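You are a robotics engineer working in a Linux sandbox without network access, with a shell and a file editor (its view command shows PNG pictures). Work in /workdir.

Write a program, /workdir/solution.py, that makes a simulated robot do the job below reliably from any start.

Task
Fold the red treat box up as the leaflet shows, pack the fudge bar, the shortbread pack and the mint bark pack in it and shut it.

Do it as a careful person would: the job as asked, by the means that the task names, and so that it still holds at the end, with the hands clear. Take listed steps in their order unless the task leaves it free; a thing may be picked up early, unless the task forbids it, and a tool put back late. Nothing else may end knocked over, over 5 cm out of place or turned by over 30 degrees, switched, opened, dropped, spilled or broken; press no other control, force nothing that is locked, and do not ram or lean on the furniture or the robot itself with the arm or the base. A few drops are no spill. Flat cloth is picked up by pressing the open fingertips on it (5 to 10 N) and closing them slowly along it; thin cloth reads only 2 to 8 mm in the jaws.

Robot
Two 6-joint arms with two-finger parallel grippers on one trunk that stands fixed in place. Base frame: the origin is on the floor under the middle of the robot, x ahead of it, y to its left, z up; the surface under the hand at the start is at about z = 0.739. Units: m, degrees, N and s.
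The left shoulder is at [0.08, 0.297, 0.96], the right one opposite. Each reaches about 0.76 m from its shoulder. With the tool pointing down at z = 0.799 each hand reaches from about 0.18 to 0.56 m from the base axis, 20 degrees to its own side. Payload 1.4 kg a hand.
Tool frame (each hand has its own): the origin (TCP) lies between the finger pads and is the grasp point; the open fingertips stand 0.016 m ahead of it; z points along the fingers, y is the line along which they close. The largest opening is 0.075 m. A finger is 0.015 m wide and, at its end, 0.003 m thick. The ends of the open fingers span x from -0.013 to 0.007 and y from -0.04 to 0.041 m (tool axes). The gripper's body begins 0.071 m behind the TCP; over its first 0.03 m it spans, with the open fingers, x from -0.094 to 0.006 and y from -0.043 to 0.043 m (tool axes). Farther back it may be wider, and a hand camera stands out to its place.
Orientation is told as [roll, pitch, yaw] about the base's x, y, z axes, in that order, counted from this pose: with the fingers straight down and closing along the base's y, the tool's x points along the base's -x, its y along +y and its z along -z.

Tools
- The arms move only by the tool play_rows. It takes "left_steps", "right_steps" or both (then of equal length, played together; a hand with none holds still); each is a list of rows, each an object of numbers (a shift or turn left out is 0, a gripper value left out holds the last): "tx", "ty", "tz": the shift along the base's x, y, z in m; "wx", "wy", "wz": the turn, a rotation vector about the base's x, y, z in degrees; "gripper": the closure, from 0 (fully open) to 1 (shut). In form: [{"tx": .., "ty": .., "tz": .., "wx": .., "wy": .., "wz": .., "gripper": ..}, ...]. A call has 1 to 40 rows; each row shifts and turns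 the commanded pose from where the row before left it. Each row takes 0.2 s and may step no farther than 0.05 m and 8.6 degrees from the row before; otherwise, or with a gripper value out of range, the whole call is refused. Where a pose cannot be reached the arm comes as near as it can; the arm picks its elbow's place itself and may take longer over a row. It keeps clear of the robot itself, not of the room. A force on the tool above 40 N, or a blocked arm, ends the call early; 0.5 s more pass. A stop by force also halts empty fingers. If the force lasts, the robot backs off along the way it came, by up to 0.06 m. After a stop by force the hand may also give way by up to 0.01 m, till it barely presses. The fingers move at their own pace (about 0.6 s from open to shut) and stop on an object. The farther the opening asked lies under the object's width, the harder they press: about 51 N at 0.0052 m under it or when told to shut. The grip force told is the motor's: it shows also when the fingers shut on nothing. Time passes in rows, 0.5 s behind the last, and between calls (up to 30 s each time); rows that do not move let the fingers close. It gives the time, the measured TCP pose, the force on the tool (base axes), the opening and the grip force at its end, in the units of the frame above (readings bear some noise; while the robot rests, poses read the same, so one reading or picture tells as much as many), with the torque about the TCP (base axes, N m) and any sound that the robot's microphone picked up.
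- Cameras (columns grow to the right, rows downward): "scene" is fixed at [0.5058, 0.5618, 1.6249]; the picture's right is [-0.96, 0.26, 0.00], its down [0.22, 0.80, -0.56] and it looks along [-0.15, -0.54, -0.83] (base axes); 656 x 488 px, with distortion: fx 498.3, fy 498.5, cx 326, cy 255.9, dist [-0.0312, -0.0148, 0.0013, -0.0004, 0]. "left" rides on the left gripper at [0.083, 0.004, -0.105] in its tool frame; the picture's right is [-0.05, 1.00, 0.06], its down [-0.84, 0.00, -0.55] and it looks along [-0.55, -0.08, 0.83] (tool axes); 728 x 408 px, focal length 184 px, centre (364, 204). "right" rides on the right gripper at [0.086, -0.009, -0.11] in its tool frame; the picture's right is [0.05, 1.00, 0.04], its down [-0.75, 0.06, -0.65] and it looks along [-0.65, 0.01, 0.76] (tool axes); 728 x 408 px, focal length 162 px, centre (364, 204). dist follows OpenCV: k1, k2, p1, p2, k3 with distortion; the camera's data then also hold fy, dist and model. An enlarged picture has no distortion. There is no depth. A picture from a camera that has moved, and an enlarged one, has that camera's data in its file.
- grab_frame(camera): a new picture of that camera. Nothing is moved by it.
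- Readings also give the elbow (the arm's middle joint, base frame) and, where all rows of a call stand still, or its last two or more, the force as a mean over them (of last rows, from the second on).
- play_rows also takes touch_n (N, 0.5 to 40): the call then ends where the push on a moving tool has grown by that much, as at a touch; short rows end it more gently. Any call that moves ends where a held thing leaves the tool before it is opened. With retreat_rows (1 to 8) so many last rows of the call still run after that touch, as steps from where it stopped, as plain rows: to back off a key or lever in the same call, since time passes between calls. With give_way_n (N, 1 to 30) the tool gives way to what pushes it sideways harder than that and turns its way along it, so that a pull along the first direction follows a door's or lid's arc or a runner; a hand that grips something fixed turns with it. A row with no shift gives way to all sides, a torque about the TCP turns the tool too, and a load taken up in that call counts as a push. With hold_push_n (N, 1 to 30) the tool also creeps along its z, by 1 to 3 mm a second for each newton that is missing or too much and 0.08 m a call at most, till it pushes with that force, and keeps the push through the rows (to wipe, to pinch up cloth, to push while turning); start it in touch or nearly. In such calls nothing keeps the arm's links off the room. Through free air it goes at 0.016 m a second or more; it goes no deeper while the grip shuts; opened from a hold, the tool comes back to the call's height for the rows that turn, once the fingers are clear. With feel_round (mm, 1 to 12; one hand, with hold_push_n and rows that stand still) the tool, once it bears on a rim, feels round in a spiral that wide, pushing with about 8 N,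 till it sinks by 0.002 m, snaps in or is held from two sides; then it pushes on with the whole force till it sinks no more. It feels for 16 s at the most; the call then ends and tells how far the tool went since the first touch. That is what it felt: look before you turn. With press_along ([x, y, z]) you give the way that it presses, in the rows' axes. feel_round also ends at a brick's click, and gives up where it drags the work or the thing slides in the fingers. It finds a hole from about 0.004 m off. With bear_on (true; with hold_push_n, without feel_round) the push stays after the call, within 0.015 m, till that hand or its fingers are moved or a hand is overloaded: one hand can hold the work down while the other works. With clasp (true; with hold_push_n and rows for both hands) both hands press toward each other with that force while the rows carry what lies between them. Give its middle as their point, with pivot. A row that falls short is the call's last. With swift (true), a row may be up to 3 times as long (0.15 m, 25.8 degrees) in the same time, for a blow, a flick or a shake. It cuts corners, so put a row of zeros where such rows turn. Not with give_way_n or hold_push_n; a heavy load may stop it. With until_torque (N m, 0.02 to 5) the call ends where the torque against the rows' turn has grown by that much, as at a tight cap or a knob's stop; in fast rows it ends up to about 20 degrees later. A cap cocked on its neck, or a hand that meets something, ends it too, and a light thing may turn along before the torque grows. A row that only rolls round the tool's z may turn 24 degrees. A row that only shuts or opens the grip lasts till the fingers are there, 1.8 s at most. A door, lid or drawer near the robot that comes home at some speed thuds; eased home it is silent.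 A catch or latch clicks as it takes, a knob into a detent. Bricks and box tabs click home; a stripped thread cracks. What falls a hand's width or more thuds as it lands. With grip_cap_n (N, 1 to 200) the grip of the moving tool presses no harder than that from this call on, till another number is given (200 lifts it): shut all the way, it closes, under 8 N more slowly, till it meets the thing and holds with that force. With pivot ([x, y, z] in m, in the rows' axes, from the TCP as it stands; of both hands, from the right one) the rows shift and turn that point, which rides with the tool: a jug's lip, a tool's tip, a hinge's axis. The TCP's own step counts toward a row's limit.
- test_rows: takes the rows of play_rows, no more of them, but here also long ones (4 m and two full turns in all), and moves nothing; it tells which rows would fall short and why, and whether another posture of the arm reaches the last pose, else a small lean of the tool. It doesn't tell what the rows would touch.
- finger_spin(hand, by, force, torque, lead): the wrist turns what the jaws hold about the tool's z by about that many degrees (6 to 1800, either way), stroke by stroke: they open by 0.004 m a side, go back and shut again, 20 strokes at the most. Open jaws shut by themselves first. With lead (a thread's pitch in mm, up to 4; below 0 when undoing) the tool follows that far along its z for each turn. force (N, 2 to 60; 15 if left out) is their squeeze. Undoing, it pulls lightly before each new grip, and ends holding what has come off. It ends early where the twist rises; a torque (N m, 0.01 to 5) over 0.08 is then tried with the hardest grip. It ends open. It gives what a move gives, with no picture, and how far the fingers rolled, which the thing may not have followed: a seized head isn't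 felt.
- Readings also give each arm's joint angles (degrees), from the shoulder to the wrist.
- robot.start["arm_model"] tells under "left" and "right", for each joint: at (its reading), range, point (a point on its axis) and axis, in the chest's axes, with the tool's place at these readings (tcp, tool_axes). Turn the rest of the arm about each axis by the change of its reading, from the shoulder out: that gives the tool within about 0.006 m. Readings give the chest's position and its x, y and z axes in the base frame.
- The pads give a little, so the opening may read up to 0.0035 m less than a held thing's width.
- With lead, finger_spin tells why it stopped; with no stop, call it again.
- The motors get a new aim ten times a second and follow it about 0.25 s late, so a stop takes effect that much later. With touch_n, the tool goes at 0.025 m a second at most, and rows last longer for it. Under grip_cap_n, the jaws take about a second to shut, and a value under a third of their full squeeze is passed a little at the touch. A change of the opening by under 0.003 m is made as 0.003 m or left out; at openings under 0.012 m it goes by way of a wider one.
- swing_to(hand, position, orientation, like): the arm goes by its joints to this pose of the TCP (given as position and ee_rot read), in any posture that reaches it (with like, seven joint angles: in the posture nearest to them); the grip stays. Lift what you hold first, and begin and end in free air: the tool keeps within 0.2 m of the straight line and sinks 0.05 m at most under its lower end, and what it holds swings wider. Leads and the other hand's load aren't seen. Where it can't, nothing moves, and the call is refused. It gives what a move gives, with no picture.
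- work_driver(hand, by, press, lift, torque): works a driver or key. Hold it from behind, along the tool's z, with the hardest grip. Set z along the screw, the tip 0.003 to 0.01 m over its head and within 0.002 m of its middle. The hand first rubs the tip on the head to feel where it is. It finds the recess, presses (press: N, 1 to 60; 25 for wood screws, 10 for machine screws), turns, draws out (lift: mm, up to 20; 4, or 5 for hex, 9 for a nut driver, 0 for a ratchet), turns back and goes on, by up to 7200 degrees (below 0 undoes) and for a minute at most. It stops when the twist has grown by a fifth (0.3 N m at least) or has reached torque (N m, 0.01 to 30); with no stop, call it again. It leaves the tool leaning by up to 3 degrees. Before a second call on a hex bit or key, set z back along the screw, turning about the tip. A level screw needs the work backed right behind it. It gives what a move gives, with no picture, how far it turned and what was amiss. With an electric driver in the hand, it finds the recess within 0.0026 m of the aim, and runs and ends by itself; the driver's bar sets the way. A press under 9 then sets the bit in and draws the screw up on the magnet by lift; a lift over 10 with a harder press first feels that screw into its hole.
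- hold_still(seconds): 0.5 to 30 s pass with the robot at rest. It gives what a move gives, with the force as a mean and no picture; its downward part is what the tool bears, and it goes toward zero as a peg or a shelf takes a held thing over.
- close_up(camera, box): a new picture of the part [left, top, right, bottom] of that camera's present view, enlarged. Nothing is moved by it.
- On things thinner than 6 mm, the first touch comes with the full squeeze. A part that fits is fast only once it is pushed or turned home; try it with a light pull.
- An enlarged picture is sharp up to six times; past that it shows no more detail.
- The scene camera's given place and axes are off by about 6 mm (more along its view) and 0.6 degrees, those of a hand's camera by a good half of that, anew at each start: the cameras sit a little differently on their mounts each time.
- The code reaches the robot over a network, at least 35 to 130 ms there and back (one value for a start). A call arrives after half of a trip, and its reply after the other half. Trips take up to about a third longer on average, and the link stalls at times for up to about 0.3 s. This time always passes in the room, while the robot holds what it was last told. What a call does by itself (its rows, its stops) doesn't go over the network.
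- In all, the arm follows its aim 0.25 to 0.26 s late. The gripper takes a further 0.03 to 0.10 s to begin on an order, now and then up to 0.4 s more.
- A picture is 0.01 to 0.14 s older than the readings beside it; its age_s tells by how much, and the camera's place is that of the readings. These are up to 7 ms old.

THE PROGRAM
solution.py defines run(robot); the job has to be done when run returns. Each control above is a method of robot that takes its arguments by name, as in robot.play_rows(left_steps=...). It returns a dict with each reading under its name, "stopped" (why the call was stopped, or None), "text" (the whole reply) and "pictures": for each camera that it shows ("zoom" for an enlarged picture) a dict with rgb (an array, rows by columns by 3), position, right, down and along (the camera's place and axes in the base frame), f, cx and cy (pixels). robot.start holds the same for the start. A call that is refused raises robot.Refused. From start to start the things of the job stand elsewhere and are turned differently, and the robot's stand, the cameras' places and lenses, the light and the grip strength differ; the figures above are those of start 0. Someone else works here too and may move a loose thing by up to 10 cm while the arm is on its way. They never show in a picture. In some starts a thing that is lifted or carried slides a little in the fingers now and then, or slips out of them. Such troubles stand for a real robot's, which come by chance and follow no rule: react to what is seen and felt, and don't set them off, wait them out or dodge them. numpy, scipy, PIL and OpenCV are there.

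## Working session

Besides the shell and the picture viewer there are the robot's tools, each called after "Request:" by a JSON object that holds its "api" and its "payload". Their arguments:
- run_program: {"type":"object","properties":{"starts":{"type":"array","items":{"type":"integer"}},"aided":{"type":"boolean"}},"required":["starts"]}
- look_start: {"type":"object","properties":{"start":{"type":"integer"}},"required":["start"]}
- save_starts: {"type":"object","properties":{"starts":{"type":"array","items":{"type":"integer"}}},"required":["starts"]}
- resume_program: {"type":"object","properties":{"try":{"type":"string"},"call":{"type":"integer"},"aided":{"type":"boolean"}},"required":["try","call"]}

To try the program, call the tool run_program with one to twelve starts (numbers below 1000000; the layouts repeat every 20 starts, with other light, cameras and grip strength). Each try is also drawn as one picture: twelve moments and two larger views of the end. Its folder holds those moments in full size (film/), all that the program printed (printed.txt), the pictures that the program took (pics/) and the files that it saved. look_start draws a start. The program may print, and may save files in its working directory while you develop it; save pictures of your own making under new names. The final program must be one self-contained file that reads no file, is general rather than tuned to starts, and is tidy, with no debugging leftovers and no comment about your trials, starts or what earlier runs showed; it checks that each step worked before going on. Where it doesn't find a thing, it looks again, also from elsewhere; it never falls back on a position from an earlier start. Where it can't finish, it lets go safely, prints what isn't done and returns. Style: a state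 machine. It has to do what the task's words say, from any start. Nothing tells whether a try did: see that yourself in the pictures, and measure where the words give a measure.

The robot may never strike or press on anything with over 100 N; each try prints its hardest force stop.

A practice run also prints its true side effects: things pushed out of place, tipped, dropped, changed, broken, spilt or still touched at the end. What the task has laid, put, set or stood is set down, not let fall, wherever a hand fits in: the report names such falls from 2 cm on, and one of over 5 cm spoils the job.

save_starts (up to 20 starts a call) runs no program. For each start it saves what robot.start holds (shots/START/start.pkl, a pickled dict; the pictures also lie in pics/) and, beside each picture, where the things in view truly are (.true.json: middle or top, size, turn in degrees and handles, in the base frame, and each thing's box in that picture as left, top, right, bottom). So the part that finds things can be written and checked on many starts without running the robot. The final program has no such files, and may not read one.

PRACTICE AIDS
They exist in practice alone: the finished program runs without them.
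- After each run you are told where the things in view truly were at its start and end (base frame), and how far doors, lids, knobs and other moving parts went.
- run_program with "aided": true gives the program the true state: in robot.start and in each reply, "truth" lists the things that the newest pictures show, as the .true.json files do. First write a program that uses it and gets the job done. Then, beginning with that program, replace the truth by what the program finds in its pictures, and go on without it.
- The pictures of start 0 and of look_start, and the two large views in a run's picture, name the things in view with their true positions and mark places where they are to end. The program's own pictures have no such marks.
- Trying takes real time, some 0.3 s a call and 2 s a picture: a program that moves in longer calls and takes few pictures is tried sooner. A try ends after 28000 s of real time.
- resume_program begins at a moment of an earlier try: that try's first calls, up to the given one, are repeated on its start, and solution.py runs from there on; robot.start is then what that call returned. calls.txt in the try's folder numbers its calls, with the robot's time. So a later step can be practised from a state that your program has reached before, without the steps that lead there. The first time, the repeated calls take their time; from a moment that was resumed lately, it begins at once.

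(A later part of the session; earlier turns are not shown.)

```bash
cd /workdir; cat src/a_kin.py src/b_box.py
```

```text
import math
from typing import NamedTuple

import cv2
import numpy as np
from scipy.spatial.transform import Rotation

MM = 0.001
UP = np.array([0.0, 0.0, 1.0])
TOOL_DOWN = np.diag([-1.0, 1.0, -1.0])


def unit(v):
    v = np.asarray(v, float)
    return v / np.linalg.norm(v)


def rotvec_matrix(w):
    return cv2.Rodrigues(np.asarray(w, float))[0]


def matrix_rotvec(R):
    return Rotation.from_matrix(R).as_rotvec()


def turn(axis, degrees):
    return rotvec_matrix(unit(axis) * math.radians(degrees))


def pose(R=None, p=None):
    R = np.eye(3) if R is None else R
    p = np.zeros(3) if p is None else np.asarray(p, float)
    T = np.zeros(np.broadcast_shapes(R.shape[:-2], p.shape[:-1]) + (4, 4))
    T[..., :3, :3], T[..., :3, 3], T[..., 3, 3] = R, p, 1
    return T


def inverse(T):
    R = np.swapaxes(T[..., :3, :3], -1, -2)
    return pose(R, -(R @ T[..., :3, 3:])[..., 0])


def apply(T, points):
    """A point, or rows of points, moved by a pose or by each of a stack of poses."""
    points = np.asarray(points, float)
    if points.ndim == 1:
        return T[..., :3, :3] @ points + T[..., :3, 3]
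    return points @ np.swapaxes(T[..., :3, :3], -1, -2) + T[..., None, :3, 3]


def about(point, axis, degrees):
    R = turn(axis, degrees)
    return pose(R, np.asarray(point, float) - R @ point)


def blend(A, B, s):
    w = matrix_rotvec(B[:3, :3] @ A[:3, :3].T)
    return pose(rotvec_matrix(w * s) @ A[:3, :3], A[:3, 3] + s * (B[:3, 3] - A[:3, 3]))


def gap(A, B):
    """Shift and rotation vector (radians) that lead from pose A to pose B."""
    return np.r_[B[:3, 3] - A[:3, 3], matrix_rotvec(B[:3, :3] @ A[:3, :3].T)]


def spin(axis, angle):
    """Rotation matrices about the x (0), y (1) or z (2) axis for an array of angles."""
    angle = np.asarray(angle, float)
    R = np.zeros(angle.shape + (3, 3))
    i, j = (axis + 1) % 3, (axis + 2) % 3
    R[..., axis, axis] = 1
    R[..., i, i] = R[..., j, j] = np.cos(angle)
    R[..., j, i] = np.sin(angle)
    R[..., i, j] = -R[..., j, i]
    return R


class Chain:
    """Closed-form kinematics of one arm. Joint angles are in radians; all methods take stacks, too."""
    JOINTS = [0, 1, 3, 4, 5, 6]
    SHOULDER = np.array([0.02, 0, 0])
    UPPER = np.array([0, 0, 0.264])
    FORE = np.array([0.245, 0, 0.06])
    NECK = np.array([0, 0, -0.074])
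    WRIST = np.array([-0.044, 0, -0.1663])

    def __init__(self, model, chest):
        self.low, self.high = np.radians(model['range'])[self.JOINTS].T
        self.root = np.array(chest) + np.array(model['point'][0]) * [1, 1, 0]
        self.side = np.sign(self.root[1])

    def links(self, q):
        """Poses of the upper arm, the forearm, the neck (at the wrist) and the tool."""
        q = np.moveaxis(np.asarray(q, float), -1, 0)
        yaw = spin(2, -self.side * q[0])
        upper = pose(yaw @ spin(1, q[1]), self.root + yaw @ self.SHOULDER)
        fore = upper @ pose(spin(1, q[2] - math.pi / 2), self.UPPER)
        neck = fore @ pose(spin(1, q[3] - math.pi / 2), self.FORE) @ pose(None, self.NECK)
        hand = spin(0, self.side * (q[4] - math.pi / 2)) @ spin(2, self.side * q[5]) @ TOOL_DOWN
        return upper, fore, neck, neck @ pose(hand, -hand @ self.WRIST)

    def forward(self, q):
        return self.links(q)[3]

    def axes(self, q):
        """The tool's pose, a point on each joint's axis and the axes."""
        upper, fore, neck, tool = self.links(q)
        across, wrist = upper[..., :3, 1], neck[..., :3, 3]
        points = self.root, upper[..., :3, 3], fore[..., :3, 3], apply(fore, self.FORE), wrist, wrist
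        axes = -self.side * UP, across, across, across, self.side * neck[..., :3, 0], -self.side * tool[..., :3, 2]
        return tool, np.stack(np.broadcast_arrays(*points), -2), np.stack(np.broadcast_arrays(*axes), -2)

    def solve(self, tool):
        """Joint angles for a tool pose and the least room that they have to a joint's end."""
        R = tool[..., :3, :3]
        wrist = tool[..., :3, 3] + R @ self.WRIST - self.root
        azimuth = np.arctan2(wrist[..., 1], wrist[..., 0])
        local = spin(2, -azimuth) @ R @ TOOL_DOWN
        pitch = np.arctan2(local[..., 0, 2], local[..., 2, 2])
        hand = spin(1, -pitch) @ local
        out = np.hypot(wrist[..., 0], wrist[..., 1]) - self.SHOULDER[0] - self.NECK[2] * np.sin(pitch)
        up = wrist[..., 2] - self.NECK[2] * np.cos(pitch)
        a, b, c = self.UPPER[2], np.linalg.norm(self.FORE), np.hypot(out, up)
        shoulder = np.arctan2(out, up) - np.arccos(np.clip((a * a + c * c - b * b) / (2 * a * c), -1, 1))
        elbow = np.arccos(np.clip((c * c - a * a - b * b) / (2 * a * b), -1, 1)) + math.asin(self.FORE[2] / b)
        q = np.stack([-self.side * azimuth, shoulder, elbow, pitch + math.pi - shoulder - elbow,
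                      math.pi / 2 + self.side * np.arctan2(-hand[..., 1, 2], hand[..., 2, 2]),
                      self.side * np.arctan2(-hand[..., 0, 1], hand[..., 0, 0])], axis=-1)
        return q, np.minimum(np.minimum(q - self.low, self.high - q).min(axis=-1), 20 * (a + b - c))


# The blank in its own frame, in mm: u across, v from the front wall to the lid, w up.
HALF_CARD = 1.5


def mirrored(outline):
    return [(-u, v) for u, v in reversed(outline)]


def symmetric(half):
    return half + mirrored(half)


def build_panels():
    """name: (parent, a point on the crease, the crease's axis, anticlockwise outline)"""
    east, west = (1, 0, 0), (-1, 0, 0)
    panels = {
        'base': (None, None, None, symmetric([(86.5, -91.6), (86.5, 91.6)])),
        'front': ('base', (0, -91.6), west, symmetric([(88, -140.5), (88, -96), (86.5, -91.6)])),
        'top': ('front', (0, -140.5), west, symmetric([(84.5, -147.5), (84.5, -140.5)])),
        'inner': ('top', (0, -147.5), west, symmetric(
            [(29.5, -194.2), (33, -197.2), (63.5, -197.2), (67, -194.2), (81, -194.2), (84.5, -147.5)])),
        'back': ('base', (0, 91.6), east, symmetric([(86.5, 91.6), (86.5, 140.7)])),
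        'lid': ('back', (0, 140.7), east, symmetric([(82.2, 140.7), (82.2, 313.8)])),
        'flap': ('lid', (0, 313.8), east, symmetric([(77, 313.8), (65.5, 354)])),
    }
    right = {
        'side': ('base', (86.5, 0), (0, -1, 0),
                 [(86.5, -88.3), (135.6, -88.3), (135.6, 88.3), (86.5, 88.3)]),
        'front ear': ('side', (0, -88.3), west,
                      [(90, -147.2), (123.8, -147.2), (133.7, -127.7), (133.7, -88.3), (90, -88.3)]),
        'back ear': ('side', (0, 88.3), east,
                     [(90, 88.3), (133.7, 88.3), (133.7, 124.8), (123.8, 144.3), (90, 144.3)]),
        'wing': ('lid', (82.2, 0), (0, -1, 0),
                 [(82.2, 147), (90, 149), (98, 153.7), (106.5, 163), (115, 176), (122.8, 191.5),
                  (122.8, 290.5), (82.2, 306.5)]),
    }
    for name, (parent, (u, v), axis, outline) in right.items():
        panels[name + '+'] = (parent + '+' * (parent == 'side'), (u, v), axis, outline)
        panels[name + '-'] = (parent + '-' * (parent == 'side'), (-u, v), (axis[0], -axis[1], 0),
                              mirrored(outline))
    return panels


PANELS = build_panels()


def panel_poses(angles):
    """Pose of each panel in the box frame (m) for the given crease angles (degrees)."""
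    poses = {}
    for name, (parent, point, axis, _) in PANELS.items():
        poses[name] = np.eye(4) if parent is None else \
            poses[parent] @ about(np.r_[point, 0] * MM, axis, angles.get(name, 0.0))
    return poses


def build_rim(spacing=4.0):
    """Points along the cut edges: panel names, places (m) and outward normals."""
    outlines = {name: np.array(panel[3], np.float32) for name, panel in PANELS.items()}
    names, points, normals = [], [], []
    for name, outline in outlines.items():
        for a, b in zip(outline, np.roll(outline, -1, axis=0)):
            length = np.linalg.norm(b - a)
            normal = np.array([b[1] - a[1], a[0] - b[0]]) / length
            count = int(length / spacing)
            for s in (np.arange(count) + 0.5) / max(count, 1):
                p = a + s * (b - a)
                beyond = [tuple(map(float, p + d * normal)) for d in (1.0, 5.0)]
                if all(cv2.pointPolygonTest(o, x, False) < 0 for o in outlines.values() for x in beyond):
                    names.append(name)
                    points.append(np.r_[p, 0] * MM)
                    normals.append(np.r_[normal, 0])
    return np.array(names), np.array(points), np.array(normals)


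RIM_PANEL, RIM_POINT, RIM_NORMAL = build_rim()


class View:
    """A picture with its camera; the pose has x right, y down and z along the view."""

    def __init__(self, picture, camera_pose=None):
        self.rgb = picture['rgb']
        axes = np.array([picture['right'], picture['down'], picture['along']]).T
        self.told = pose(Rotation.from_matrix(axes).as_matrix(), picture['position'])
        self.pose = self.told.copy() if camera_pose is None else camera_pose
        self.focal = np.array([picture['f'], picture.get('fy', picture['f'])])
        self.centre = np.array([picture['cx'], picture['cy']]) - 0.5
        self.dist = np.array(picture.get('dist', np.zeros(5)), float)
        self.size = np.array(self.rgb.shape[1::-1])

    def project(self, points, camera_pose=None):
        T = self.pose if camera_pose is None else camera_pose
        local = (np.asarray(points, float) - T[:3, 3]) @ T[:3, :3]
        xy = local[..., :2] / np.maximum(local[..., 2:], 1e-4)
        if self.dist.any():
            k1, k2, p1, p2, k3 = self.dist
            x, y = xy[..., 0], xy[..., 1]
            r2 = np.minimum(x * x + y * y, 1.2)
            radial = 1 + r2 * (k1 + r2 * (k2 + r2 * k3))
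            xy = np.stack([x * radial + 2 * p1 * x * y + p2 * (r2 + 2 * x * x),
                           y * radial + p1 * (r2 + 2 * y * y) + 2 * p2 * x * y], axis=-1)
        return xy * self.focal + self.centre

    def inside(self, pixels, margin=2):
        return ((pixels >= margin) & (pixels <= self.size - 1 - margin)).all(axis=-1)


def sample(image, pixels):
    pixels = np.clip(pixels, -1e4, 1e4).astype(np.float32)
    return cv2.remap(image, pixels[..., 0], pixels[..., 1], cv2.INTER_LINEAR, borderMode=cv2.BORDER_REPLICATE)
```

```bash
cd /workdir; cat src/c_arm.py src/d_rig.py
```

```text
HANDS = ('left', 'right')
TIP = 0.016
FULL_OPENING = 0.075


# The arm as capsules, in mm: link, two ends, radius.
LIMBS = np.array([(3, 7, 0, 12, -50, 0, -59, 8), (3, 3, 56, -83, 3, -56, -83, 6), (3, -92, 64, -76, -92, -64, -76, 8),
                  (3, -45, 0, -120, -45, 0, -168, 31), (3, -8, 0, -118, 98, 0, -122, 10),
                  (2, 27, 0, 14, 73, 0, -4, 32), (2, 72, 0, 22, -3, 0, 62, 31), (2, 9, 1, 62, 9, -1, 62, 48),
                  (1, 30, 0, 61, 250, 0, 55, 33), (0, 0, 0, 0, 0, 0, 264, 36)])
TRUNK_FRONT = 0.172


def segment_distance(a0, a1, b0, b1):
    u, v, w = a1 - a0, b1 - b0, a0 - b0
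    uu, uv, vv, uw, vw = ((x * y).sum(-1) for x, y in ((u, u), (u, v), (v, v), (u, w), (v, w)))
    s = np.clip((uv * vw - vv * uw) / (uu * vv - uv * uv + 1e-14), 0, 1)
    t = np.clip((uv * s + vw) / vv, 0, 1)
    s = np.clip((uv * t - uw) / uu, 0, 1)
    return np.linalg.norm(w + s[..., None] * u - t[..., None] * v, axis=-1)


def limb_ends(chain, q):
    """Both ends of every capsule, shaped (..., capsule, 2, 3)."""
    frames = np.stack(chain.links(q), axis=-3)[..., LIMBS[:, 0], :, :]
    ends = LIMBS[:, 1:7].reshape(-1, 2, 3) * MM
    return ends @ np.swapaxes(frames[..., :3, :3], -1, -2) + frames[..., None, :3, 3]


def arms_clearance(one, other):
    a, b = one[..., :, None, :, :], other[..., None, :, :, :]
    distance = segment_distance(a[..., 0, :], a[..., 1, :], b[..., 0, :], b[..., 1, :])
    return (distance - (LIMBS[:, 7, None] + LIMBS[:, 7]) * MM).min(axis=(-1, -2))


def trunk_clearance(ends):
    hand = ends[..., :8, :, :]
    front = TRUNK_FRONT - np.clip(hand[..., 2] - 0.9, 0, 0.02)
    return (hand[..., 0] - LIMBS[:8, 7, None] * MM - front + np.maximum(np.abs(hand[..., 1]) - 0.42, 0) * 3).min(axis=(-1, -2))


class Arm:
    """One arm: its readings, its commanded pose and the errors that lie between them and the truth.

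    Poses that the rest of the program deals in are true poses of the fingertip frame, which is the
    tool frame moved to the end of the fingers."""
    # Base shift and tilt, joint offsets, sag per N m, camera shift and tilt, posture-bound rest.
    ERROR_MEAN = np.r_[np.zeros(12), np.radians([0, 0.03, 0.06, 0.6, 0.6, 0.6]), np.zeros(12)]
    ERROR_SPREAD = np.r_[[0.006] * 3, np.radians([0.8, 1.0, 0.3]), np.radians([1, 1.2, 1.2, 1.5, 2, 1.5]),
                         np.radians([0.001, 0.05, 0.08, 0.2, 0.4, 0.4]), [0.004, 0.003, 0.008],
                         np.radians([0.4] * 3), [0.0009] * 3, np.radians([0.2] * 3)]
    FRICTION_LAG = np.radians([0.35, 0.55, 0.27, 0.58, 0.62, 0.6])
    LAG_PER_NM = np.radians([0, 0.055, 0.12, 0.28, 0.2, 0])
    STIFFNESS = np.array([75.0, 74.0, 72.0, 29.0, 9.0, 9.0])
    WEIGHTS = 9.81 * np.array([0, 1.47, 0.98, 0.47, 0.40, 0.6])
    MASS_SHARES = np.diag([1, 0.5, 0.5, 0.3, 0, 0]) + np.diag([0, 0.5, 0.5, 0.7, 1], 1)

    def __init__(self, name, start):
        self.name = name
        self.chain = Chain(start['arm_model'][name], start['chest position'])
        self.errors = self.ERROR_MEAN.copy()
        self.push = np.zeros(4)
        self.lead = np.zeros(6)
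        self.read(start)
        self.commanded = self.reading.copy()
        self.aim = self.q.copy()
        self.jaws = self.opening
        self.mount = inverse(self.reading) @ View(start['pictures'][name]).told

    def read(self, reply):
        turned = Rotation.from_euler('xyz', reply[self.name + '_ee_rot'], degrees=True).as_matrix()
        self.reading = pose(turned @ TOOL_DOWN, reply[self.name + '_position'])
        self.q = self.chain.solve(self.reading)[0]
        self.force = np.array(reply[self.name + '_contact_force'])
        self.opening = reply[self.name + '_opening']

    def gravity_torque(self, q):
        tool, points, axes = self.chain.axes(q)
        centres = self.MASS_SHARES @ points
        centres[..., 5, :] = apply(tool, [-0.04, 0, -0.075])
        outward = np.triu(np.ones((6, 6))) * self.WEIGHTS
        lever = outward @ centres - points * outward.sum(axis=1)[:, None]
        return lever[..., 0] * axes[..., 1] - lever[..., 1] * axes[..., 0]

    def strain(self, q, force, offset=0.0):
        """How far the joints must be sent beyond q to push with a force, at an offset across the jaws."""
        tool, points, axes = self.chain.axes(q)
        contact = apply(tool, [0, 0, TIP]) + tool[..., :3, 1] * np.asarray(offset)[..., None]
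        levers = np.cross(axes, contact[..., None, :] - points)
        return (levers * np.asarray(force)[..., None, :]).sum(axis=-1) / self.STIFFNESS

    def lag(self, q):
        return self.FRICTION_LAG + self.LAG_PER_NM * np.abs(self.gravity_torque(q))

    def wrist_pose(self, q, errors=None):
        e = self.errors if errors is None else errors
        bent = self.chain.forward(q + e[6:12] + e[12:18] * self.gravity_torque(q))
        shoulder = self.chain.root - 0.041 * UP
        tilt = rotvec_matrix(e[3:6])
        return pose(tilt, shoulder - tilt @ shoulder + e[:3]) @ bent @ pose(rotvec_matrix(e[27:30]), e[24:27])

    def camera_pose(self, errors=None):
        e = self.errors if errors is None else errors
        shifted = pose(rotvec_matrix(e[21:24]) @ self.mount[:3, :3], self.mount[:3, 3] + e[18:21])
        return self.wrist_pose(self.q, e) @ shifted

    def tip_pose(self, q=None):
        return self.wrist_pose(self.q if q is None else q) @ pose(None, [0, 0, TIP])

    def joints_for(self, target):
        """Joint readings at which the fingertips are truly at the target, and their room."""
        q, room = self.chain.solve(target @ pose(None, [0, 0, -TIP]))
        for _ in range(3):
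            q, room = self.chain.solve(target @ inverse(self.tip_pose(q)) @ self.chain.forward(q))
        return q, room


class Trouble(Exception):
    """A step did not go as planned."""


class Stop(NamedTuple):
    """A point of a hand's path in the base frame; push is a force and its offset across the jaws."""
    pose: np.ndarray
    opening: float
    push: np.ndarray = np.zeros(4)
    speed: float = 0.08


class Rig:
    """Moves both arms along fingertip paths, making up for their errors and their friction."""
    ROW_S = 0.2
    TURN_RATE = math.radians(30)
    JAW_RATE = 0.06

    def __init__(self, robot):
        self.robot = robot
        self.arms = {hand: Arm(hand, robot.start) for hand in HANDS}
        self.reply = robot.start
        self.heard = ''

    def move(self, paths, rest=0, **options):
        """paths: for each hand the stops to pass; the hands reach their n-th stops together."""
        last = {hand: Stop(arm.tip_pose(arm.aim), arm.jaws, arm.push) for hand, arm in self.arms.items()}
        tracks = {hand: [] for hand in paths}
        for stops in zip(*paths.values()):
            seconds = 0.0
            for hand, stop in zip(paths, stops):
                way = gap(last[hand].pose, stop.pose)
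                seconds = max(seconds, np.linalg.norm(way[:3]) / stop.speed, np.linalg.norm(way[3:]) / self.TURN_RATE,
                              abs(stop.opening - last[hand].opening) / self.JAW_RATE,
                              np.linalg.norm(stop.push - last[hand].push) / 50)
            count = max(1, math.ceil(seconds / self.ROW_S - 0.05))
            for hand, stop in zip(paths, stops):
                A, last[hand] = last[hand], stop
                for s in np.arange(1, count + 1) / count:
                    q, room = self.arms[hand].joints_for(blend(A.pose, stop.pose, s))
                    if room < 0:
                        raise Trouble(f'the {hand} hand cannot reach {np.round(stop.pose[:3, 3], 3).tolist()}')
                    tracks[hand].append((q, A.opening + s * (stop.opening - A.opening), A.push + s * (stop.push - A.push)))
        self.play(tracks, rest, **options)

    def swing(self, hand, route, opening):
        """Through joint space by way of the given joint angles."""
        arm = self.arms[hand]
        track = []
        for a, b in zip([arm.aim] + list(route), route):
            pace = np.abs(b - a) / np.radians([30, 25, 25, 40, 45, 60])
            track += list(np.linspace(a, b, math.ceil(pace.max() / self.ROW_S) + 2)[1:])
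        self.play({hand: [(q, opening, np.zeros(4)) for q in track]}, rest=1)

    def play(self, tracks, rest=0, leads=None, **options):
        """tracks: for each hand and row the joint angles, the opening and the push."""
        steps = {hand: [] for hand in tracks}
        for hand, track in tracks.items():
            arm = self.arms[hand]
            for q, opening, push in track:
                arm.lead = arm.lag(q) * np.tanh((q - arm.aim) / math.radians(0.08)) if leads is None else leads[hand]
                sent = np.clip(q + arm.lead + arm.strain(q, push[:3], push[3]), arm.chain.low + 0.005, arm.chain.high - 0.005)
                before, arm.commanded = arm.commanded, arm.chain.forward(sent)
                arm.aim, arm.jaws, arm.push = q, opening, push
                steps[hand].append((gap(before, arm.commanded) * np.repeat([1, 180 / math.pi], 3), opening))
        rows = {hand: [] for hand in tracks}
        for together in zip(*steps.values()):
            parts = math.ceil(max(max(np.linalg.norm(s[:3]) / 0.049, np.linalg.norm(s[3:]) / 8.5, 1) for s, _ in together))
            for hand, (step, opening) in zip(steps, together):
                row = dict(zip(('tx', 'ty', 'tz', 'wx', 'wy', 'wz'), (step / parts).tolist()))
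                rows[hand] += [dict(row, gripper=float(np.clip(1 - opening / FULL_OPENING, 0, 1)))] * parts
        self.send({hand: rows[hand] + [{'tx': 0.0}] * rest for hand in rows}, **options)

    def send(self, rows, **options):
        for first in range(0, max(map(len, rows.values())), 40):
            self.reply = self.robot.play_rows(
                **{hand + '_steps': rows[hand][first:first + 40] for hand in rows}, **options)
            for arm in self.arms.values():
                arm.read(self.reply)
            extra = [l for l in self.reply['text'].split('\n') if not l.startswith(('left_', 'right_', 'time', 'chest', 'stops so')) and 'joints allow' not in l]  # DEV
            if extra: P('NOTE', self.reply['time'], extra)  # DEV
            if self.reply['stopped'] or 'out of reach' in self.reply['text']:
                for hand in rows:
                    arm = self.arms[hand]
                    arm.commanded, arm.aim, arm.push = arm.reading, arm.q, np.zeros(4)
                raise Trouble('a hand fell short of its path')

    def settle(self, hand, within=0.0015, tries=4):
        """Nudges the joints against their friction till the fingertips are where they were sent."""
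        arm = self.arms[hand]
        for _ in range(tries):
            if np.linalg.norm(gap(arm.tip_pose(), arm.tip_pose(arm.aim))[:3]) < within:
                break
            error = arm.aim - arm.q
            sign = np.sign(error) * (np.abs(error) > np.radians([0.07, 0.07, 0.07, 0.12, 0.15, 0.4]))
            lead = sign * np.maximum(sign * (arm.lead + error), 0.85 * arm.lag(arm.q))
            self.play({hand: [(arm.aim, arm.jaws, arm.push)]}, rest=1, leads={hand: lead})
```

```bash
cd /workdir; cat src/e_plan.py dev/x1.py dev/p1.py dev/e10.py
```

```text
def build_hand():
    """The hand as spheres in the fingertip frame (mm): centre, radius and which jaw moves it."""
    spheres = []
    for height, count in ((1, 2), (10, 2), (20, 3), (32, 4), (45, 4), (58, 4), (74, 5)):
        radius = np.interp(height, [0, 27, 66], [1.2, 3, 11.5])
        heel = np.interp(height, [0, 50, 72], [-5, -50, -92])
        for x in np.linspace(7 - radius, heel + radius, count):
            spheres += [(x, jaw * radius, -height, radius, jaw) for jaw in (-1, 1)]
    spheres += [(x, y, -102, 17, 0) for x in (-8, -44, -80) for y in (-42, -14, 14, 42)]
    spheres += [(-44, 0, -145, 32, 0), (20, 0, -135, 10, 0), (55, 0, -135, 10, 0), (92, 0, -132, 18, 0)]
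    return np.array(spheres)


HAND_SPHERES = build_hand()


class Block(NamedTuple):
    """A cuboid that the arms keep clear of."""
    pose: np.ndarray
    half: np.ndarray


def panel_blocks(box, angles, leave_out=()):
    blocks = []
    for name, T in panel_poses(angles).items():
        if name not in leave_out:
            low, high = np.min(PANELS[name][3], axis=0), np.max(PANELS[name][3], axis=0)
            blocks.append(Block(box @ T @ pose(None, np.r_[low + high, 0] * MM / 2), np.r_[high - low, 3] * MM / 2))
    return blocks


def arm_spheres(arm, q, opening, bare=0.0):
    """Centres and radii of spheres that cover hand, wrist and forearm, but for `bare` mm of the fingers."""
    hand = HAND_SPHERES[-HAND_SPHERES[:, 2] >= bare]
    local = hand[:, :3] * MM + np.outer(hand[:, 4], [0, opening / 2, 0])
    tip = arm.tip_pose(q)
    ends = limb_ends(arm.chain, q)
    limbs = np.concatenate([ends[..., 5:7, 0, :], ends[..., 3:9, 1, :][..., [0, 2, 4], :],
                            np.linspace(ends[..., 8, 0, :], ends[..., 8, 1, :], 5, axis=-2)], axis=-2)
    true_from_read = tip @ pose(None, [0, 0, -TIP]) @ inverse(arm.chain.forward(q))
    return (np.concatenate([apply(tip, local), apply(true_from_read, limbs)], axis=-2),
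            np.r_[hand[:, 3] * MM, np.full(limbs.shape[-2], 0.038)])


def block_clearance(centres, radii, blocks):
    least = np.full(centres.shape[:-2], 1.0)
    for block in blocks:
        beyond = np.abs((centres - block.pose[:3, 3]) @ block.pose[:3, :3]) - block.half
        distance = np.sqrt((np.maximum(beyond, 0) ** 2).sum(axis=-1))
        least = np.minimum(least, (distance - radii).min(axis=-1))
    return least


def attitudes(tilts, yaw_step=15, headings=12):
    """Attitudes of the hand: leaning by the given angles to all sides, and turned about its own axis."""
    result = []
    for tilt in tilts:
        for heading in np.arange(headings if tilt else 1) * 2 * math.pi / headings:
            lean = turn([math.cos(heading), math.sin(heading), 0], tilt)
            result += list(lean @ spin(2, np.radians(np.arange(0, 360, yaw_step))) @ TOOL_DOWN)
    return np.array(result)


class Key(NamedTuple):
    """A moment of a stroke, in the box frame and in mm.

    at: where the fingertip is; that is the middle between the two, unless `other` gives the direction
    from the working finger to the other one. turned: the hand's turn from its chosen attitude.
    angles: the creases that differ at this moment from what they are before the stroke."""
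    at: tuple
    opening: float = 0.0
    force: tuple = (0, 0, 0)
    turned: np.ndarray = np.eye(3)
    other: tuple = (0, 0, 0)
    angles: dict = {}
    speed: float = 0.06

    def stop(self, box, attitude):
        R = self.turned @ attitude
        offset = -np.sign(R[..., 1] @ self.other) * self.opening * MM / 2
        place = np.asarray(self.at) * MM - R[..., 1] * offset[..., None]
        force = np.broadcast_to(box[:3, :3] @ self.force, offset.shape + (3,))
        return Stop(box @ pose(R, place), self.opening * MM, np.concatenate([force, offset[..., None]], -1), self.speed)


class Role(NamedTuple):
    """One way for a hand to do its part: its keys, the attitudes to choose from and what each costs."""
    keys: list
    attitudes: np.ndarray
    cost: np.ndarray = 0.0
    touches: tuple = ()
    bare: float = 15.0


class Part(NamedTuple):
    """A role as given to a hand."""
    hand: str
    attitude: np.ndarray
    role: Role
    merit: float
    limbs: np.ndarray


def shortfall(margin, enough):
    """Cost of a margin: none where it is enough, and growing steeply as it goes to zero."""
    return np.where(margin > 0, 10 * np.maximum(1 - margin / enough, 0) ** 2, np.inf)


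class Planner:
    """Chooses hands and attitudes for strokes, and finds free ways between them."""

    def __init__(self, arms, world):
        self.arms, self.world = arms, world
        self.random = np.random.default_rng(0)

    def parts(self, hand, role, states, keep=40):
        """The best attitudes for a role; states are the crease angles to keep clear of at each key."""
        arm, world = self.arms[hand], self.world
        R, cost = role.attitudes, np.broadcast_to(role.cost, len(role.attitudes))
        margins, limbs = np.ones((len(R), 4)), np.zeros((len(R), 0, len(LIMBS), 2, 3))
        for key, key_states in zip(role.keys, states):
            stop = key.stop(world.box, R)
            q, room = arm.joints_for(stop.pose)
            both = np.stack([q, q + arm.strain(q, stop.push[:, :3], stop.push[:, 3])], axis=1)
            room = np.minimum(room, np.minimum(both - arm.chain.low, arm.chain.high - both).min(axis=(1, 2)))
            ends = limb_ends(arm.chain, both)
            margins[:, :2] = np.minimum(margins[:, :2], np.c_[room - 0.035, trunk_clearance(ends).min(axis=1) - 0.004])
            fit = (margins > 0).all(axis=1)
            R, cost, q, margins = R[fit], cost[fit], q[fit], margins[fit]
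            limbs = np.concatenate([limbs, ends], axis=1)[fit]
            if not fit.any():
                return []
            spheres = arm_spheres(arm, q, stop.opening, role.bare)
            upper = arm_spheres(arm, q, stop.opening, 50)
            for angles in key_states:
                angles = {**world.angles, **angles}
                card = np.minimum(block_clearance(*spheres, panel_blocks(world.box, angles, role.touches) + [world.table]),
                                  block_clearance(*upper, panel_blocks(world.box, angles, set(PANELS) - set(role.touches))))
                margins[:, 2] = np.minimum(margins[:, 2], card - 0.002)
            things = block_clearance(*arm_spheres(arm, q, stop.opening), world.obstacles())
            margins[:, 3] = np.minimum(margins[:, 3], things - 0.003)
        cost = cost + shortfall(margins, np.array([0.15, 0.02, 0.010, 0.02])).sum(axis=1)
        order = [i for i in np.argsort(cost) if np.isfinite(cost[i])]
        order = order[:keep // 2] + order[keep // 2:4 * keep:7]
        return [Part(hand, R[i], role, -cost[i], limbs[i]) for i in order]

    def solo(self, roles, hands=HANDS):
        parts = [part for hand in hands for role in roles
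                 for part in self.parts(hand, role, [[key.angles] for key in role.keys], keep=2)]
        if not parts:
            raise Trouble('no hand can do this from where it stands')
        return max(parts, key=lambda part: part.merit)

    def duet(self, works, holds):
        """A part for one hand that works and one for the other, which holds at its last key meanwhile."""
        best, pair = -np.inf, None
        states = [key.angles for key in works[0].keys]
        states = [s for i, s in enumerate(states) if s not in states[:i]]
        for worker, holder in (HANDS, HANDS[::-1]):
            working = [part for role in works for part in self.parts(worker, role, [[key.angles] for key in role.keys])]
            holding = [part for role in holds if working
                       for part in self.parts(holder, role, [[{}]] * (len(role.keys) - 1) + [states])]
            if not holding:
                continue
            merits = np.array([part.merit for part in holding])
            held = np.array([part.limbs[-2:] for part in holding])
            for work in sorted(working, key=lambda part: -part.merit):
                hopeful = np.flatnonzero(work.merit + merits > best)
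                if not len(hopeful):
                    break
                moving = work.limbs.reshape(-1, 2, *work.limbs.shape[1:])
                apart = np.ones(len(hopeful))
                for limbs in moving[::-1]:
                    apart = np.minimum(apart, arms_clearance(held[hopeful], limbs).min(axis=1))
                    hopeful, apart = hopeful[apart > 0.012], apart[apart > 0.012]
                merit = work.merit + merits[hopeful] - shortfall(apart - 0.012, 0.03)
                if len(merit) and merit.max() > best:
                    best, pair = merit.max(), (work, holding[hopeful[merit.argmax()]])
        if pair is None:
            raise Trouble('the hands cannot both reach their places')
        return pair

    def clearance(self, hand, q, opening, load=0.0):
        """How far joint angles keep an arm, and a ball of radius `load` at its fingertips, from all else."""
        arm, other = self.arms[hand], self.arms[HANDS[hand == 'left']]
        ends = limb_ends(arm.chain, q)
        centres, radii = arm_spheres(arm, q, opening)
        radii = np.r_[max(radii[0], load), radii[1:]]
        blocks = panel_blocks(self.world.box, self.world.angles) + [self.world.table] + self.world.obstacles()
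        margins = [block_clearance(centres, radii, blocks), trunk_clearance(ends) + 0.008]
        for held in (other.aim, other.chain.solve(other.commanded)[0]):
            margins.append(arms_clearance(ends, limb_ends(other.chain, held)) - 0.004)
        return np.min(margins, axis=0)

    def route(self, hand, goal, opening, load=0.0):
        """Joint angles to pass on a free way to the goal."""
        arm = self.arms[hand]
        ends = np.array([arm.aim, goal])
        wanted = min(0.02, self.clearance(hand, ends, opening, load).min() - 0.003)
        routes = ends[None]
        for spread in (0.15, 0.3, 0.5, 0.7, 0.7, 0.7):
            routes = routes[np.argsort(np.abs(np.diff(routes, axis=1)).sum(axis=(1, 2)))]
            for samples in (3, 24):
                ways = np.linspace(routes[:, :-1], routes[:, 1:], samples, axis=2)
                routes = routes[self.clearance(hand, ways, opening, load).min(axis=(1, 2)) >= wanted][:12]
            if len(routes):
                return routes[0, 1:]
            shares = np.sort(self.random.uniform(0, 1, (150, 2, 1)), axis=1)
            noise = self.random.normal(0, spread, (150, 1, 6)) + self.random.normal(0, spread / 2, (150, 2, 6))
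            vias = ends[0] + shares * (goal - ends[0]) + noise - spread * np.array([0, 0.5, 0.5, 0, 0, 0])
            vias = np.clip(vias, arm.chain.low + [0.1, 0.1, 0.6, 0.1, 0.35, 0.1], arm.chain.high - [0.1, 0.1, 0.1, 0.1, 0.35, 0.1])
            routes = np.concatenate([np.tile(ends[:1], (150, 1, 1)), vias, np.tile(ends[1:], (150, 1, 1))], axis=1)
        raise Trouble(f'the {hand} hand has no free way')

import pickle, json, collections, time
np.set_printoptions(precision=1, suppress=True, linewidth=200)
OUT=open('out.txt','w')
def P(*a): print(' '.join(' '.join(str(x).split()) for x in a),file=OUT,flush=True)
def I(v): return '('+' '.join('%d'%round(k) for k in v)+')'
TN={'front wall':'front','wall top':'top','inner wall':'inner','back wall':'back','lid':'lid','lid flap':'flap'}
for a_,s_ in (('right','+'),('left','-')):
    TN.update({a_+' side':'side'+s_,a_+' front ear':'front ear'+s_,a_+' back ear':'back ear'+s_,a_+' lid wing':'wing'+s_})
def tool(z,x=None,y=None):
    z=unit(z)
    if x is None: x=np.cross(y,z)
    x=unit(np.asarray(x,float)-z*(z@x)); return np.c_[x,np.cross(z,x),z]
def mm(*a): return np.array(a,float)*MM
class X:
    def __init__(s,robot):
        st=robot.start; s.robot=robot; s.angles=collections.defaultdict(float); s.box=None; s.tilt=0; s.packs={}; s.shown={}; s.keep={}
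        if 'RES' in globals():
            robot.start=START0; s.rig=Rig(robot); robot.start=st
            s.rig.reply=r=robot.hold_still(seconds=0.5); D=pickle.loads(RES); s.angles.update(D['angles']); s.box=D['box']; s.keep=D['keep']; s.packs=D['packs']
            for h,a in s.rig.arms.items(): a.read(r); a.commanded,a.aim,a.jaws,a.push=D[h]
        else: s.rig=Rig(robot)
        for h in HANDS: s.rig.arms[h].errors=np.array(CAL[h][0])
        s.sc=View(START0['pictures']['scene']); s.take(st); s.n=0; s.arms=s.rig.arms
        s.table=Block(pose(None,[0.5,0,0.7385-0.1]),np.array([1,1,0.1])); s.planner=Planner(s.arms,s)
    def obstacles(s): return [Block(pose(turn(UP,2),[0.72,0.13,0.87]),mm(70,190,140))]
    def take(s,r):
        T={t['name']:t for t in r.get('truth',[])}; s.seen=[]
        for n,t in T.items():
            if n[14:] in TN: s.angles[TN[n[14:]]]=t['now']; s.seen.append(TN[n[14:]])
            if n in('fudge bar','shortbread pack','mint bark pack'): s.packs[n]=pose(turn(UP,t['yaw']),t['centre'])
        if 'red treat box' in T:
            t=T['red treat box']; s.box=pose(turn(UP,t['yaw']),t['centre']); s.tilt=t['tilt']
            K={'front wall':(0,-91.6),'back wall':(0,91.6),'left side':(-86.5,0),'right side':(86.5,0)}
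            if abs(s.angles['back'])<2: K['lid']=(0,140.7)
            if abs(s.angles['back'])<2 and abs(s.angles['lid'])<2: K.update({'lid flap':(0,313.8),'left lid wing':(-82.1,227.6),'right lid wing':(82.1,227.6)})
            K={k:v for k,v in K.items() if 'red treat box '+k in T}
            if len(K)>=2:
                A=np.array([(0,0)]+list(K.values()))*MM; Bq=np.array([t['centre'][:2]]+[T['red treat box '+k]['pivot'][:2] for k in K])
                a0=A-A.mean(0);b0=Bq-Bq.mean(0); R=turn(UP,np.degrees(np.arctan2((a0[:,0]*b0[:,1]-a0[:,1]*b0[:,0]).sum(),(a0*b0).sum())))
                s.box=pose(R,np.r_[Bq.mean(0)-R[:2,:2]@A.mean(0),0.74])
            s.box[2,3]=0.74
    def say(s,tag,hands=(),full=False):
        s.take(s.rig.reply); B=s.box
        o=[f"{tag}"]
        for h in hands:
            a=s.rig.arms[h]; o+=[h[0].upper()+I(apply(inverse(B),a.tip_pose()[:3,3])*1000),'e'+I(B[:3,:3].T@gap(a.tip_pose(a.aim),a.tip_pose())[:3]*1000),'F'+I(B[:3,:3].T@a.force)]+['o%.1f/%.0fN'%(a.opening*1000,s.rig.reply[h+'_gripper_force'])]*(0.001<a.opening<0.073)
        o+=['box'+I(np.r_[B[:2,3]*1000,np.degrees(np.arctan2(B[1,0],B[0,0]))])]+[f'tilt{s.tilt}']*(s.tilt!=0)
        for k,v in s.angles.items():
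            if abs(v-s.shown.get(k,0))>1.4 or (full and abs(v)>1): o.append(f"{k}={v:.0f}"+('' if k in s.seen else '?')); s.shown[k]=v
        P(*o)
    def travel(s,h,T,opening):
        q,room=s.arms[h].joints_for(T)
        if room<0: raise Trouble('no IK %s'%np.degrees(q))
        s.rig.swing(h,s.planner.route(h,q,opening),opening)
    def park(s,h): s.travel(h,pose(turn([0,1,0],-20)@TOOL_DOWN,[0.33,0.36*(1 if h=='left' else -1),0.95]),s.arms[h].jaws)
    def reach(s,part,key=None):
        st=(key or part.role.keys[0]).stop(s.box,part.attitude); s.travel(part.hand,st.pose,st.opening)
    def do(s,part,*keys,tag=None,settle=0,box=None,**kw):
        s.rig.move({part.hand:[k.stop(s.box if box is None else box,part.attitude) for k in keys]},**kw)
        if settle: s.rig.settle(part.hand,tries=settle)
        if DRY: s.angles.update(keys[-1].angles)
        if tag is not None: s.say(tag,[part.hand])
    def duet(s,w,h):
        t=time.time(); r=s.planner.duet(w,h)
        P('plan %.1fs'%(time.time()-t),*[f'{p.hand} at{I(p.role.keys[-1].at)} z{I(p.attitude[:,2]*100)} x{I(p.attitude[:,0]*100)} {p.merit:.1f};' for p in r]); return r
    def snap(s,name,cam='scene',p=(0,0,20),size=0.3):
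        if cam=='scene':
            Pw=apply(s.box,mm(*p)); c=s.sc.project(Pw); h=size*s.sc.focal[0]/np.linalg.norm(Pw-s.sc.pose[:3,3])/2
            r=s.robot.close_up(camera='scene',box=[float(x) for x in (max(0,c[0]-h*1.34),max(0,c[1]-h),min(656,c[0]+h*1.34),min(488,c[1]+h))]); pic=r['pictures']['zoom']
        else: r=s.robot.grab_frame(camera=cam); pic=r['pictures'][cam]
        s.take(r); s.n+=1
        cv2.imwrite(f's{s.n:02d}_{name}.png',pic['rgb'][...,::-1])
        pickle.dump((cam,pic,s.box,dict(s.angles),s.seen,{h:(a.q,a.opening) for h,a in s.rig.arms.items()}),open(f's{s.n:02d}_{name}.pkl','wb'))
    def mark(s,name):
        pickle.dump({'t':s.rig.reply['time'],'angles':dict(s.angles),'box':s.box,'keep':s.keep,'packs':s.packs,**{h:(a.commanded,a.aim,a.jaws,a.push) for h,a in s.rig.arms.items()}},open(f'mark_{name}.pkl','wb'))
DRY=False

def crease(u,v,out): return pose(turn(UP,out),[u,v,0])
def cs(a): return math.cos(math.radians(a)),math.sin(math.radians(a))
HOLD=attitudes((0,15,30,42))
def holds(points,force=24):
    return [Role([Key((u,v,75)),Key((u,v,10)),Key((u,v,2),force=(0,0,-force),speed=0.02)],HOLD,c+3*(1+HOLD[:,2,2])) for u,v,c in points]
def hold(x,part):
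    k=part.role.keys; x.reach(part); x.do(part,k[1],k[2]._replace(force=(0,0,-3)),k[2],tag='hold')
def unhold(x,part):
    k=part.role.keys; x.do(part,k[2]._replace(force=(0,0,0)),k[1],k[0])
def flat_fold(x,name,C,L,hp,top=160):
    Rc=C[:3,:3]; inward=-Rc[:,0]
    def key(xx,z,f=(0,0),tilt=0,th=0,speed=0.03,w=75):
        return Key(apply(C,[xx,0,z]),w,Rc@[f[0],0,f[1]],turn(-Rc[:,1],tilt),inward,{name:th},speed)
    down=[key(L+7,70,tilt=-4),key(L+7,8,tilt=-4,speed=0.08),key(L+7,-1.5,(0,-3),-4,speed=0.02),key(L,-1.5,(-3,-3),-4,speed=0.015),key(L,-1.5,(-11,-3),-4)]
    scoop=[key(L*cs(a)[0]+1.5*cs(a)[1],L*cs(a)[1]-1.5*cs(a)[0],(-11*cs(a)[0],-11*cs(a)[1]+1),a*0.6-4,a) for a in (10,22,35)]
    again=[key(L+4,26,(0,0),17,14),key(L+8,1,(0,0),-2,14)]
    sweep=[key(L*cs(a)[0],max(L*cs(a)[1]-14,1),(-5*cs(a)[0]-2,-3*cs(a)[1]),t,a) for a,t in ((14,-2),(30,0),(50,3),(70,5))]
    sweep+=[key(36*cs(a)[0]+1.5*cs(a)[1],36*cs(a)[1]-1.5*cs(a)[0],(-4*cs(a)[1],4*cs(a)[0]),t,a) for a,t in ((90,5),(110,5),(130,5),(145,3),(top,0))]
    back=[key(30*cs(140)[0],38,th=110),key(14,42,th=85,speed=0.05),key(14,75,th=85,speed=0.08)]
    R=np.array([turn(Rc[:,0],l)@tool([0,0,-1],y=sg*inward) for sg in (1,-1) for l in (0,-8,8,-16,16)])
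    work,hd=x.duet([Role([down[0],down[-1],scoop[-1],sweep[3],sweep[5],sweep[-1],back[-1]],R,np.tile([0,1,1,3,3],2),(name,))],holds(hp))
    hold(x,hd); x.reach(work); x.do(work,down[1],settle=2); x.do(work,*down[2:],tag='edge')
    for k in scoop: x.do(work,k,tag=f'scoop{k.angles[name]}')
    x.do(work,*again,tag='again')
    for i in (0,2,4,6): x.do(work,*sweep[i:i+2],tag=f'sweep{sweep[i+1].angles[name]}')
    x.do(work,sweep[-1],tag='top'); x.snap(name,work.hand)
    x.do(work,sweep[-1]._replace(force=(0,0,-12)),tag='top12N')
    x.do(work,*back,tag='free'); x.park(work.hand); unhold(x,hd); x.park(hd.hand)

def run(robot):
    x=X(robot); x.say('start')
    for h in HANDS: x.park(h)
    flat_fold(x,'side-',crease(-86.5,-35,180),49,[(u,v,0) for u in (0,50) for v in (40,70)])
    x.mark('far')
    flat_fold(x,'side+',crease(86.5,-35,0),49,[(u,v,0) for u in (0,-40) for v in (40,70)])
    x.snap('end'); x.mark('near')
```

```bash
cd /workdir; cat dev/mk.py dev/dry.py dev/show.sh dev/L.py dev/mont.py dev/plot.py; ls start0/pics; cat shots/1/pics/*scene*.true.json | head -c 5000
```

```text
import sys,glob,pickle,json,numpy as np
src=''.join(open(f).read() for f in sorted(glob.glob('/workdir/src/[a-f]*.py')))
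st=pickle.load(open('/workdir/shots/1/start.pkl','rb')); st.pop('text')
for p in st['pictures'].values():
    sh=p['rgb'].shape
    for k in list(p): p[k]=p[k].tolist() if isinstance(p[k],np.ndarray) and k!='rgb' else p[k]
    p['rgb']=f'@@np.zeros({sh},np.uint8)@@'
src+=open('/workdir/dev/calvals.py').read()+'START0='+repr(st).replace("'@@",'').replace("@@'",'')+'\n'
if len(sys.argv)>2:
    R=glob.glob(f'/workdir/runs/{sys.argv[2]}*')[0]; b=open(f'{R}/mark_{sys.argv[3]}.pkl','rb').read(); m=pickle.loads(b); src+='RES='+repr(b)+'\n'
    print(R,[l for l in open(R+'/calls.txt') if abs(float(l.split()[1])-m['t'])<0.11 and 'play' in l])
src+=open('/workdir/dev/x1.py').read()
for e in sys.argv[1].split(','): src+=open(f'/workdir/dev/{e}.py').read()
open('/workdir/solution.py','w').write(src)
"dry run of solution.py (experiments): kinematics and clearance only"
import pickle,os,sys,numpy as np
os.makedirs('/tmp/dry',exist_ok=True); os.chdir('/tmp/dry'); G={'__name__':'__main__'}; exec(compile(open('/workdir/solution.py').read(),'/workdir/solution.py','exec'),G); os.chdir('/tmp/dry')
from scipy.spatial.transform import Rotation
class R:
    def __init__(s):
        s.start=pickle.load(open('/workdir/shots/1/start.pkl','rb')); s.start['truth']=[{'name':'red treat box','centre':[0.365,0.037,0.74],'yaw':-179,'tilt':0}]
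        s.A={h:G['Arm'](h,s.start) for h in G['HANDS']}; s.T={h:pickle.loads(G['RES'])[h][0] if 'RES' in G else a.reading.copy() for h,a in s.A.items()}; s.n=0; s.w=[9,9,9]
    def play_rows(s,**k):
        s.n+=1; w=[9,9,9]
        for i in range(max(len(k.get(h+'_steps',[])) for h in s.T)):
            for h in s.T:
                if h+'_steps' in k:
                    r=k[h+'_steps'][i]; s.T[h][:3,3]+=[r.get(a,0) for a in('tx','ty','tz')]; s.T[h][:3,:3]=G['rotvec_matrix'](np.radians([r.get(a,0) for a in('wx','wy','wz')]))@s.T[h][:3,:3]
            Q={h:s.A[h].chain.solve(s.T[h]) for h in s.T}; E=[G['limb_ends'](s.A[h].chain,Q[h][0]) for h in s.T]
            w=np.minimum(w,[min(q[1] for q in Q.values()),G['arms_clearance'](*E),min(G['trunk_clearance'](e) for e in E)])
        if w[0]<0.02 or w[1]<0.01 or w[2]<0.003: print('call',s.n,'room %.1f deg arms %.0f trunk %.0f'%(w[0]*57.3,w[1]*1000,w[2]*1000))
        r=dict(s.start,stopped=None,text='time')
        for h,T in s.T.items(): r[h+'_position']=T[:3,3].tolist(); r[h+'_ee_rot']=Rotation.from_matrix(T[:3,:3]@G['TOOL_DOWN']).as_euler('xyz',degrees=True).tolist()
        return r
    def hold_still(s,**k): return s.play_rows(left_steps=[{}])
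    def close_up(s,**k): return {'pictures':{'zoom':s.start['pictures']['scene']}}
    def grab_frame(s,**k): return s.start
r_=R(); G['DRY']=True
if 'RES' in G: r_.start['truth']=[]
try: G['run'](r_); print('dry ok')
finally: print(*[l for l in open('/tmp/dry/out.txt') if l.startswith('plan')],sep='',end='')
#!/bin/bash
cd /workdir; R=$(ls -d runs/* | tail -1); echo $R; cat $R/out.txt; python3 dev/mont.py dev/a.png ${1:-3} ${2:-0.7} $R/s[0-9]*.png
import sys,glob,pickle,json
sys.path.insert(0,'/workdir/dev')
from mont import mont
for f in sorted(glob.glob('/workdir/src/*.py')): exec(compile(open(f).read(),f,'exec'))
np.set_printoptions(precision=2, suppress=True, linewidth=200)
POSES=pickle.load(open('/workdir/dev/poses.pkl','rb'))
def true_box(k):
    c,a=POSES[k%20]; return pose(turn(UP,np.degrees(a)),c)
import cv2, numpy as np, sys
def mont(ims, cols, scale=1.0, labels=None):
    h=max(i.shape[0] for i in ims); w=max(i.shape[1] for i in ims)
    rows=(len(ims)+cols-1)//cols
    out=np.zeros((rows*h,cols*w,3),np.uint8)
    for k,i in enumerate(ims):
        i=i.copy()
        if labels: cv2.putText(i,str(labels[k]),(5,25),0,0.8,(0,255,255),2)
        out[k//cols*h:k//cols*h+i.shape[0],k%cols*w:k%cols*w+i.shape[1]]=i
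    if scale!=1: out=cv2.resize(out,None,fx=scale,fy=scale,interpolation=cv2.INTER_AREA)
    return out
if __name__=='__main__':
    out=sys.argv[1]; cols=int(sys.argv[2]); sc=float(sys.argv[3]); fs=sys.argv[4:]
    import os
    cv2.imwrite(out,mont([cv2.imread(f) for f in fs],cols,sc,[os.path.basename(f)[:-4] for f in fs]))
import cv2,numpy as np
from mont import mont
class Ax:
    def __init__(s): s.d=[]
    def plot(s,x,y,*a,**k): s.d.append(np.c_[x,y])
    def img(s,W=300,H=230):
        im=np.full((H,W,3),255,np.uint8)
        if not s.d: return im
        A=np.vstack(s.d); lo,hi=A.min(0),A.max(0)
        for d,c in zip(s.d,[(255,0,0),(0,0,255),(0,160,0),(0,0,0),(200,0,200),(0,160,200)]*9):
            for p in (d-lo)/(hi-lo+1e-9): cv2.circle(im,(int(8+p[0]*(W-16)),int(H-8-p[1]*(H-30))),1,c,-1)
        cv2.putText(im,'x %.2f..%.2f y %.2f..%.2f'%(lo[0],hi[0],lo[1],hi[1]),(4,14),0,0.45,(0,0,0)); cv2.rectangle(im,(0,0),(W-1,H-1),(0,0,0)); return im
def axes(r,c): return np.array([[Ax() for _ in range(c)] for _ in range(r)])
def save(ax,f='/workdir/dev/a.png'): cv2.imwrite(f,np.vstack([np.hstack([a.img() for a in r]) for r in ax]))
000_left.json
000_left.png
000_right.json
000_right.png
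000_scene.json
000_scene.png
{"time_s": 0.0, "things": [{"name": "red treat box", "centre": [0.365, 0.037, 0.74], "size": [0.173, 0.183, 0.003], "yaw": -179.0, "tilt": 0, "foot_top_z": [0.739, 0.742], "box": [278, 224, 390, 295]}, {"name": "fudge bar", "centre": [0.206, 0.441, 0.749], "size": [0.095, 0.038, 0.02], "yaw": -117.0, "tilt": 0, "foot_top_z": [0.739, 0.759], "box": [210, 158, 237, 184]}, {"name": "red treat box inside", "top": [0.365, 0.035, 0.742], "size": [0.146, 0.146], "yaw": -179.0}, {"name": "shortbread pack", "centre": [0.525, 0.138, 0.748], "size": [0.102, 0.041, 0.019], "yaw": -92.0, "tilt": 0, "foot_top_z": [0.739, 0.758], "box": [373, 198, 406, 231]}, {"name": "mint bark pack", "centre": [0.586, -0.322, 0.748], "size": [0.102, 0.041, 0.019], "yaw": 9.0, "tilt": 0, "foot_top_z": [0.739, 0.758], "box": [498, 339, 567, 386]}, {"name": "red treat box wall top", "centre": [0.363, 0.181, 0.74], "moves": "turns", "axis": [1.0, 0.01, 0.0], "pivot": [0.363, 0.177, 0.74], "now": -0.0, "shut_open": [90.0, 0.0], "box": [273, 212, 349, 226]}, {"name": "red treat box front wall", "centre": [0.363, 0.153, 0.74], "moves": "turns", "axis": [1.0, 0.01, 0.0], "pivot": [0.363, 0.128, 0.74], "now": -0.0, "shut_open": [90.0, 0.0], "box": [273, 212, 357, 239]}, {"name": "red treat box inner wall", "centre": [0.362, 0.208, 0.74], "handles": [[0.362, 0.224, 0.74]], "moves": "turns", "axis": [1.0, 0.01, 0.0], "pivot": [0.363, 0.184, 0.74], "now": 0.0, "shut_open": [90.0, 0.0], "box": [270, 201, 348, 224]}, {"name": "red treat box right front ear", "centre": [0.252, 0.153, 0.74], "handles": [[0.256, 0.175, 0.74]], "moves": "turns", "axis": [1.0, 0.01, 0.0], "pivot": [0.252, 0.123, 0.74], "now": -0.0, "shut_open": [90.0, 0.0], "box": [252, 224, 277, 243]}, {"name": "red treat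 box left front ear", "centre": [0.474, 0.156, 0.74], "handles": [[0.464, 0.178, 0.74]], "moves": "turns", "axis": [1.0, 0.01, 0.0], "pivot": [0.475, 0.126, 0.74], "now": -0.0, "shut_open": [90.0, 0.0], "box": [350, 208, 378, 225]}, {"name": "red treat box right back ear", "centre": [0.255, -0.081, 0.74], "handles": [[0.26, -0.101, 0.74]], "moves": "turns", "axis": [-1.0, -0.01, 0.0], "pivot": [0.254, -0.053, 0.74], "now": 0.0, "shut_open": [90.0, 0.0], "box": [274, 295, 306, 320]}, {"name": "red treat box right side", "centre": [0.253, 0.035, 0.74], "moves": "turns", "axis": [-0.01, 1.0, 0.0], "pivot": [0.278, 0.036, 0.74], "now": 0.0, "shut_open": [90.0, 0.0], "box": [255, 240, 299, 301]}, {"name": "red treat box back wall", "centre": [0.366, -0.08, 0.74], "moves": "turns", "axis": [-1.0, -0.01, 0.0], "pivot": [0.366, -0.055, 0.74], "now": -0.0, "shut_open": [90.0, 0.0], "box": [300, 276, 400, 314]}, {"name": "red treat box left side", "centre": [0.476, 0.038, 0.74], "moves": "turns", "axis": [0.01, -1.0, 0.0], "pivot": [0.451, 0.038, 0.74], "now": 0.0, "shut_open": [90.0, 0.0], "box": [358, 222, 413, 276]}, {"name": "red treat box right lid wing", "centre": [0.267, -0.195, 0.74], "handles": [[0.253, -0.207, 0.74]], "moves": "turns", "axis": [-0.01, 1.0, 0.0], "pivot": [0.286, -0.192, 0.74], "now": 0.0, "shut_open": [90.0, 0.0], "box": [294, 315, 339, 387]}, {"name": "red treat box lid", "centre": [0.368, -0.191, 0.74], "moves": "turns", "axis": [-1.0, -0.01, 0.0], "pivot": [0.367, -0.104, 0.74], "now": 0.0, "shut_open": [90.0, 0.0], "box": [309, 294, 441, 390]}]}
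```

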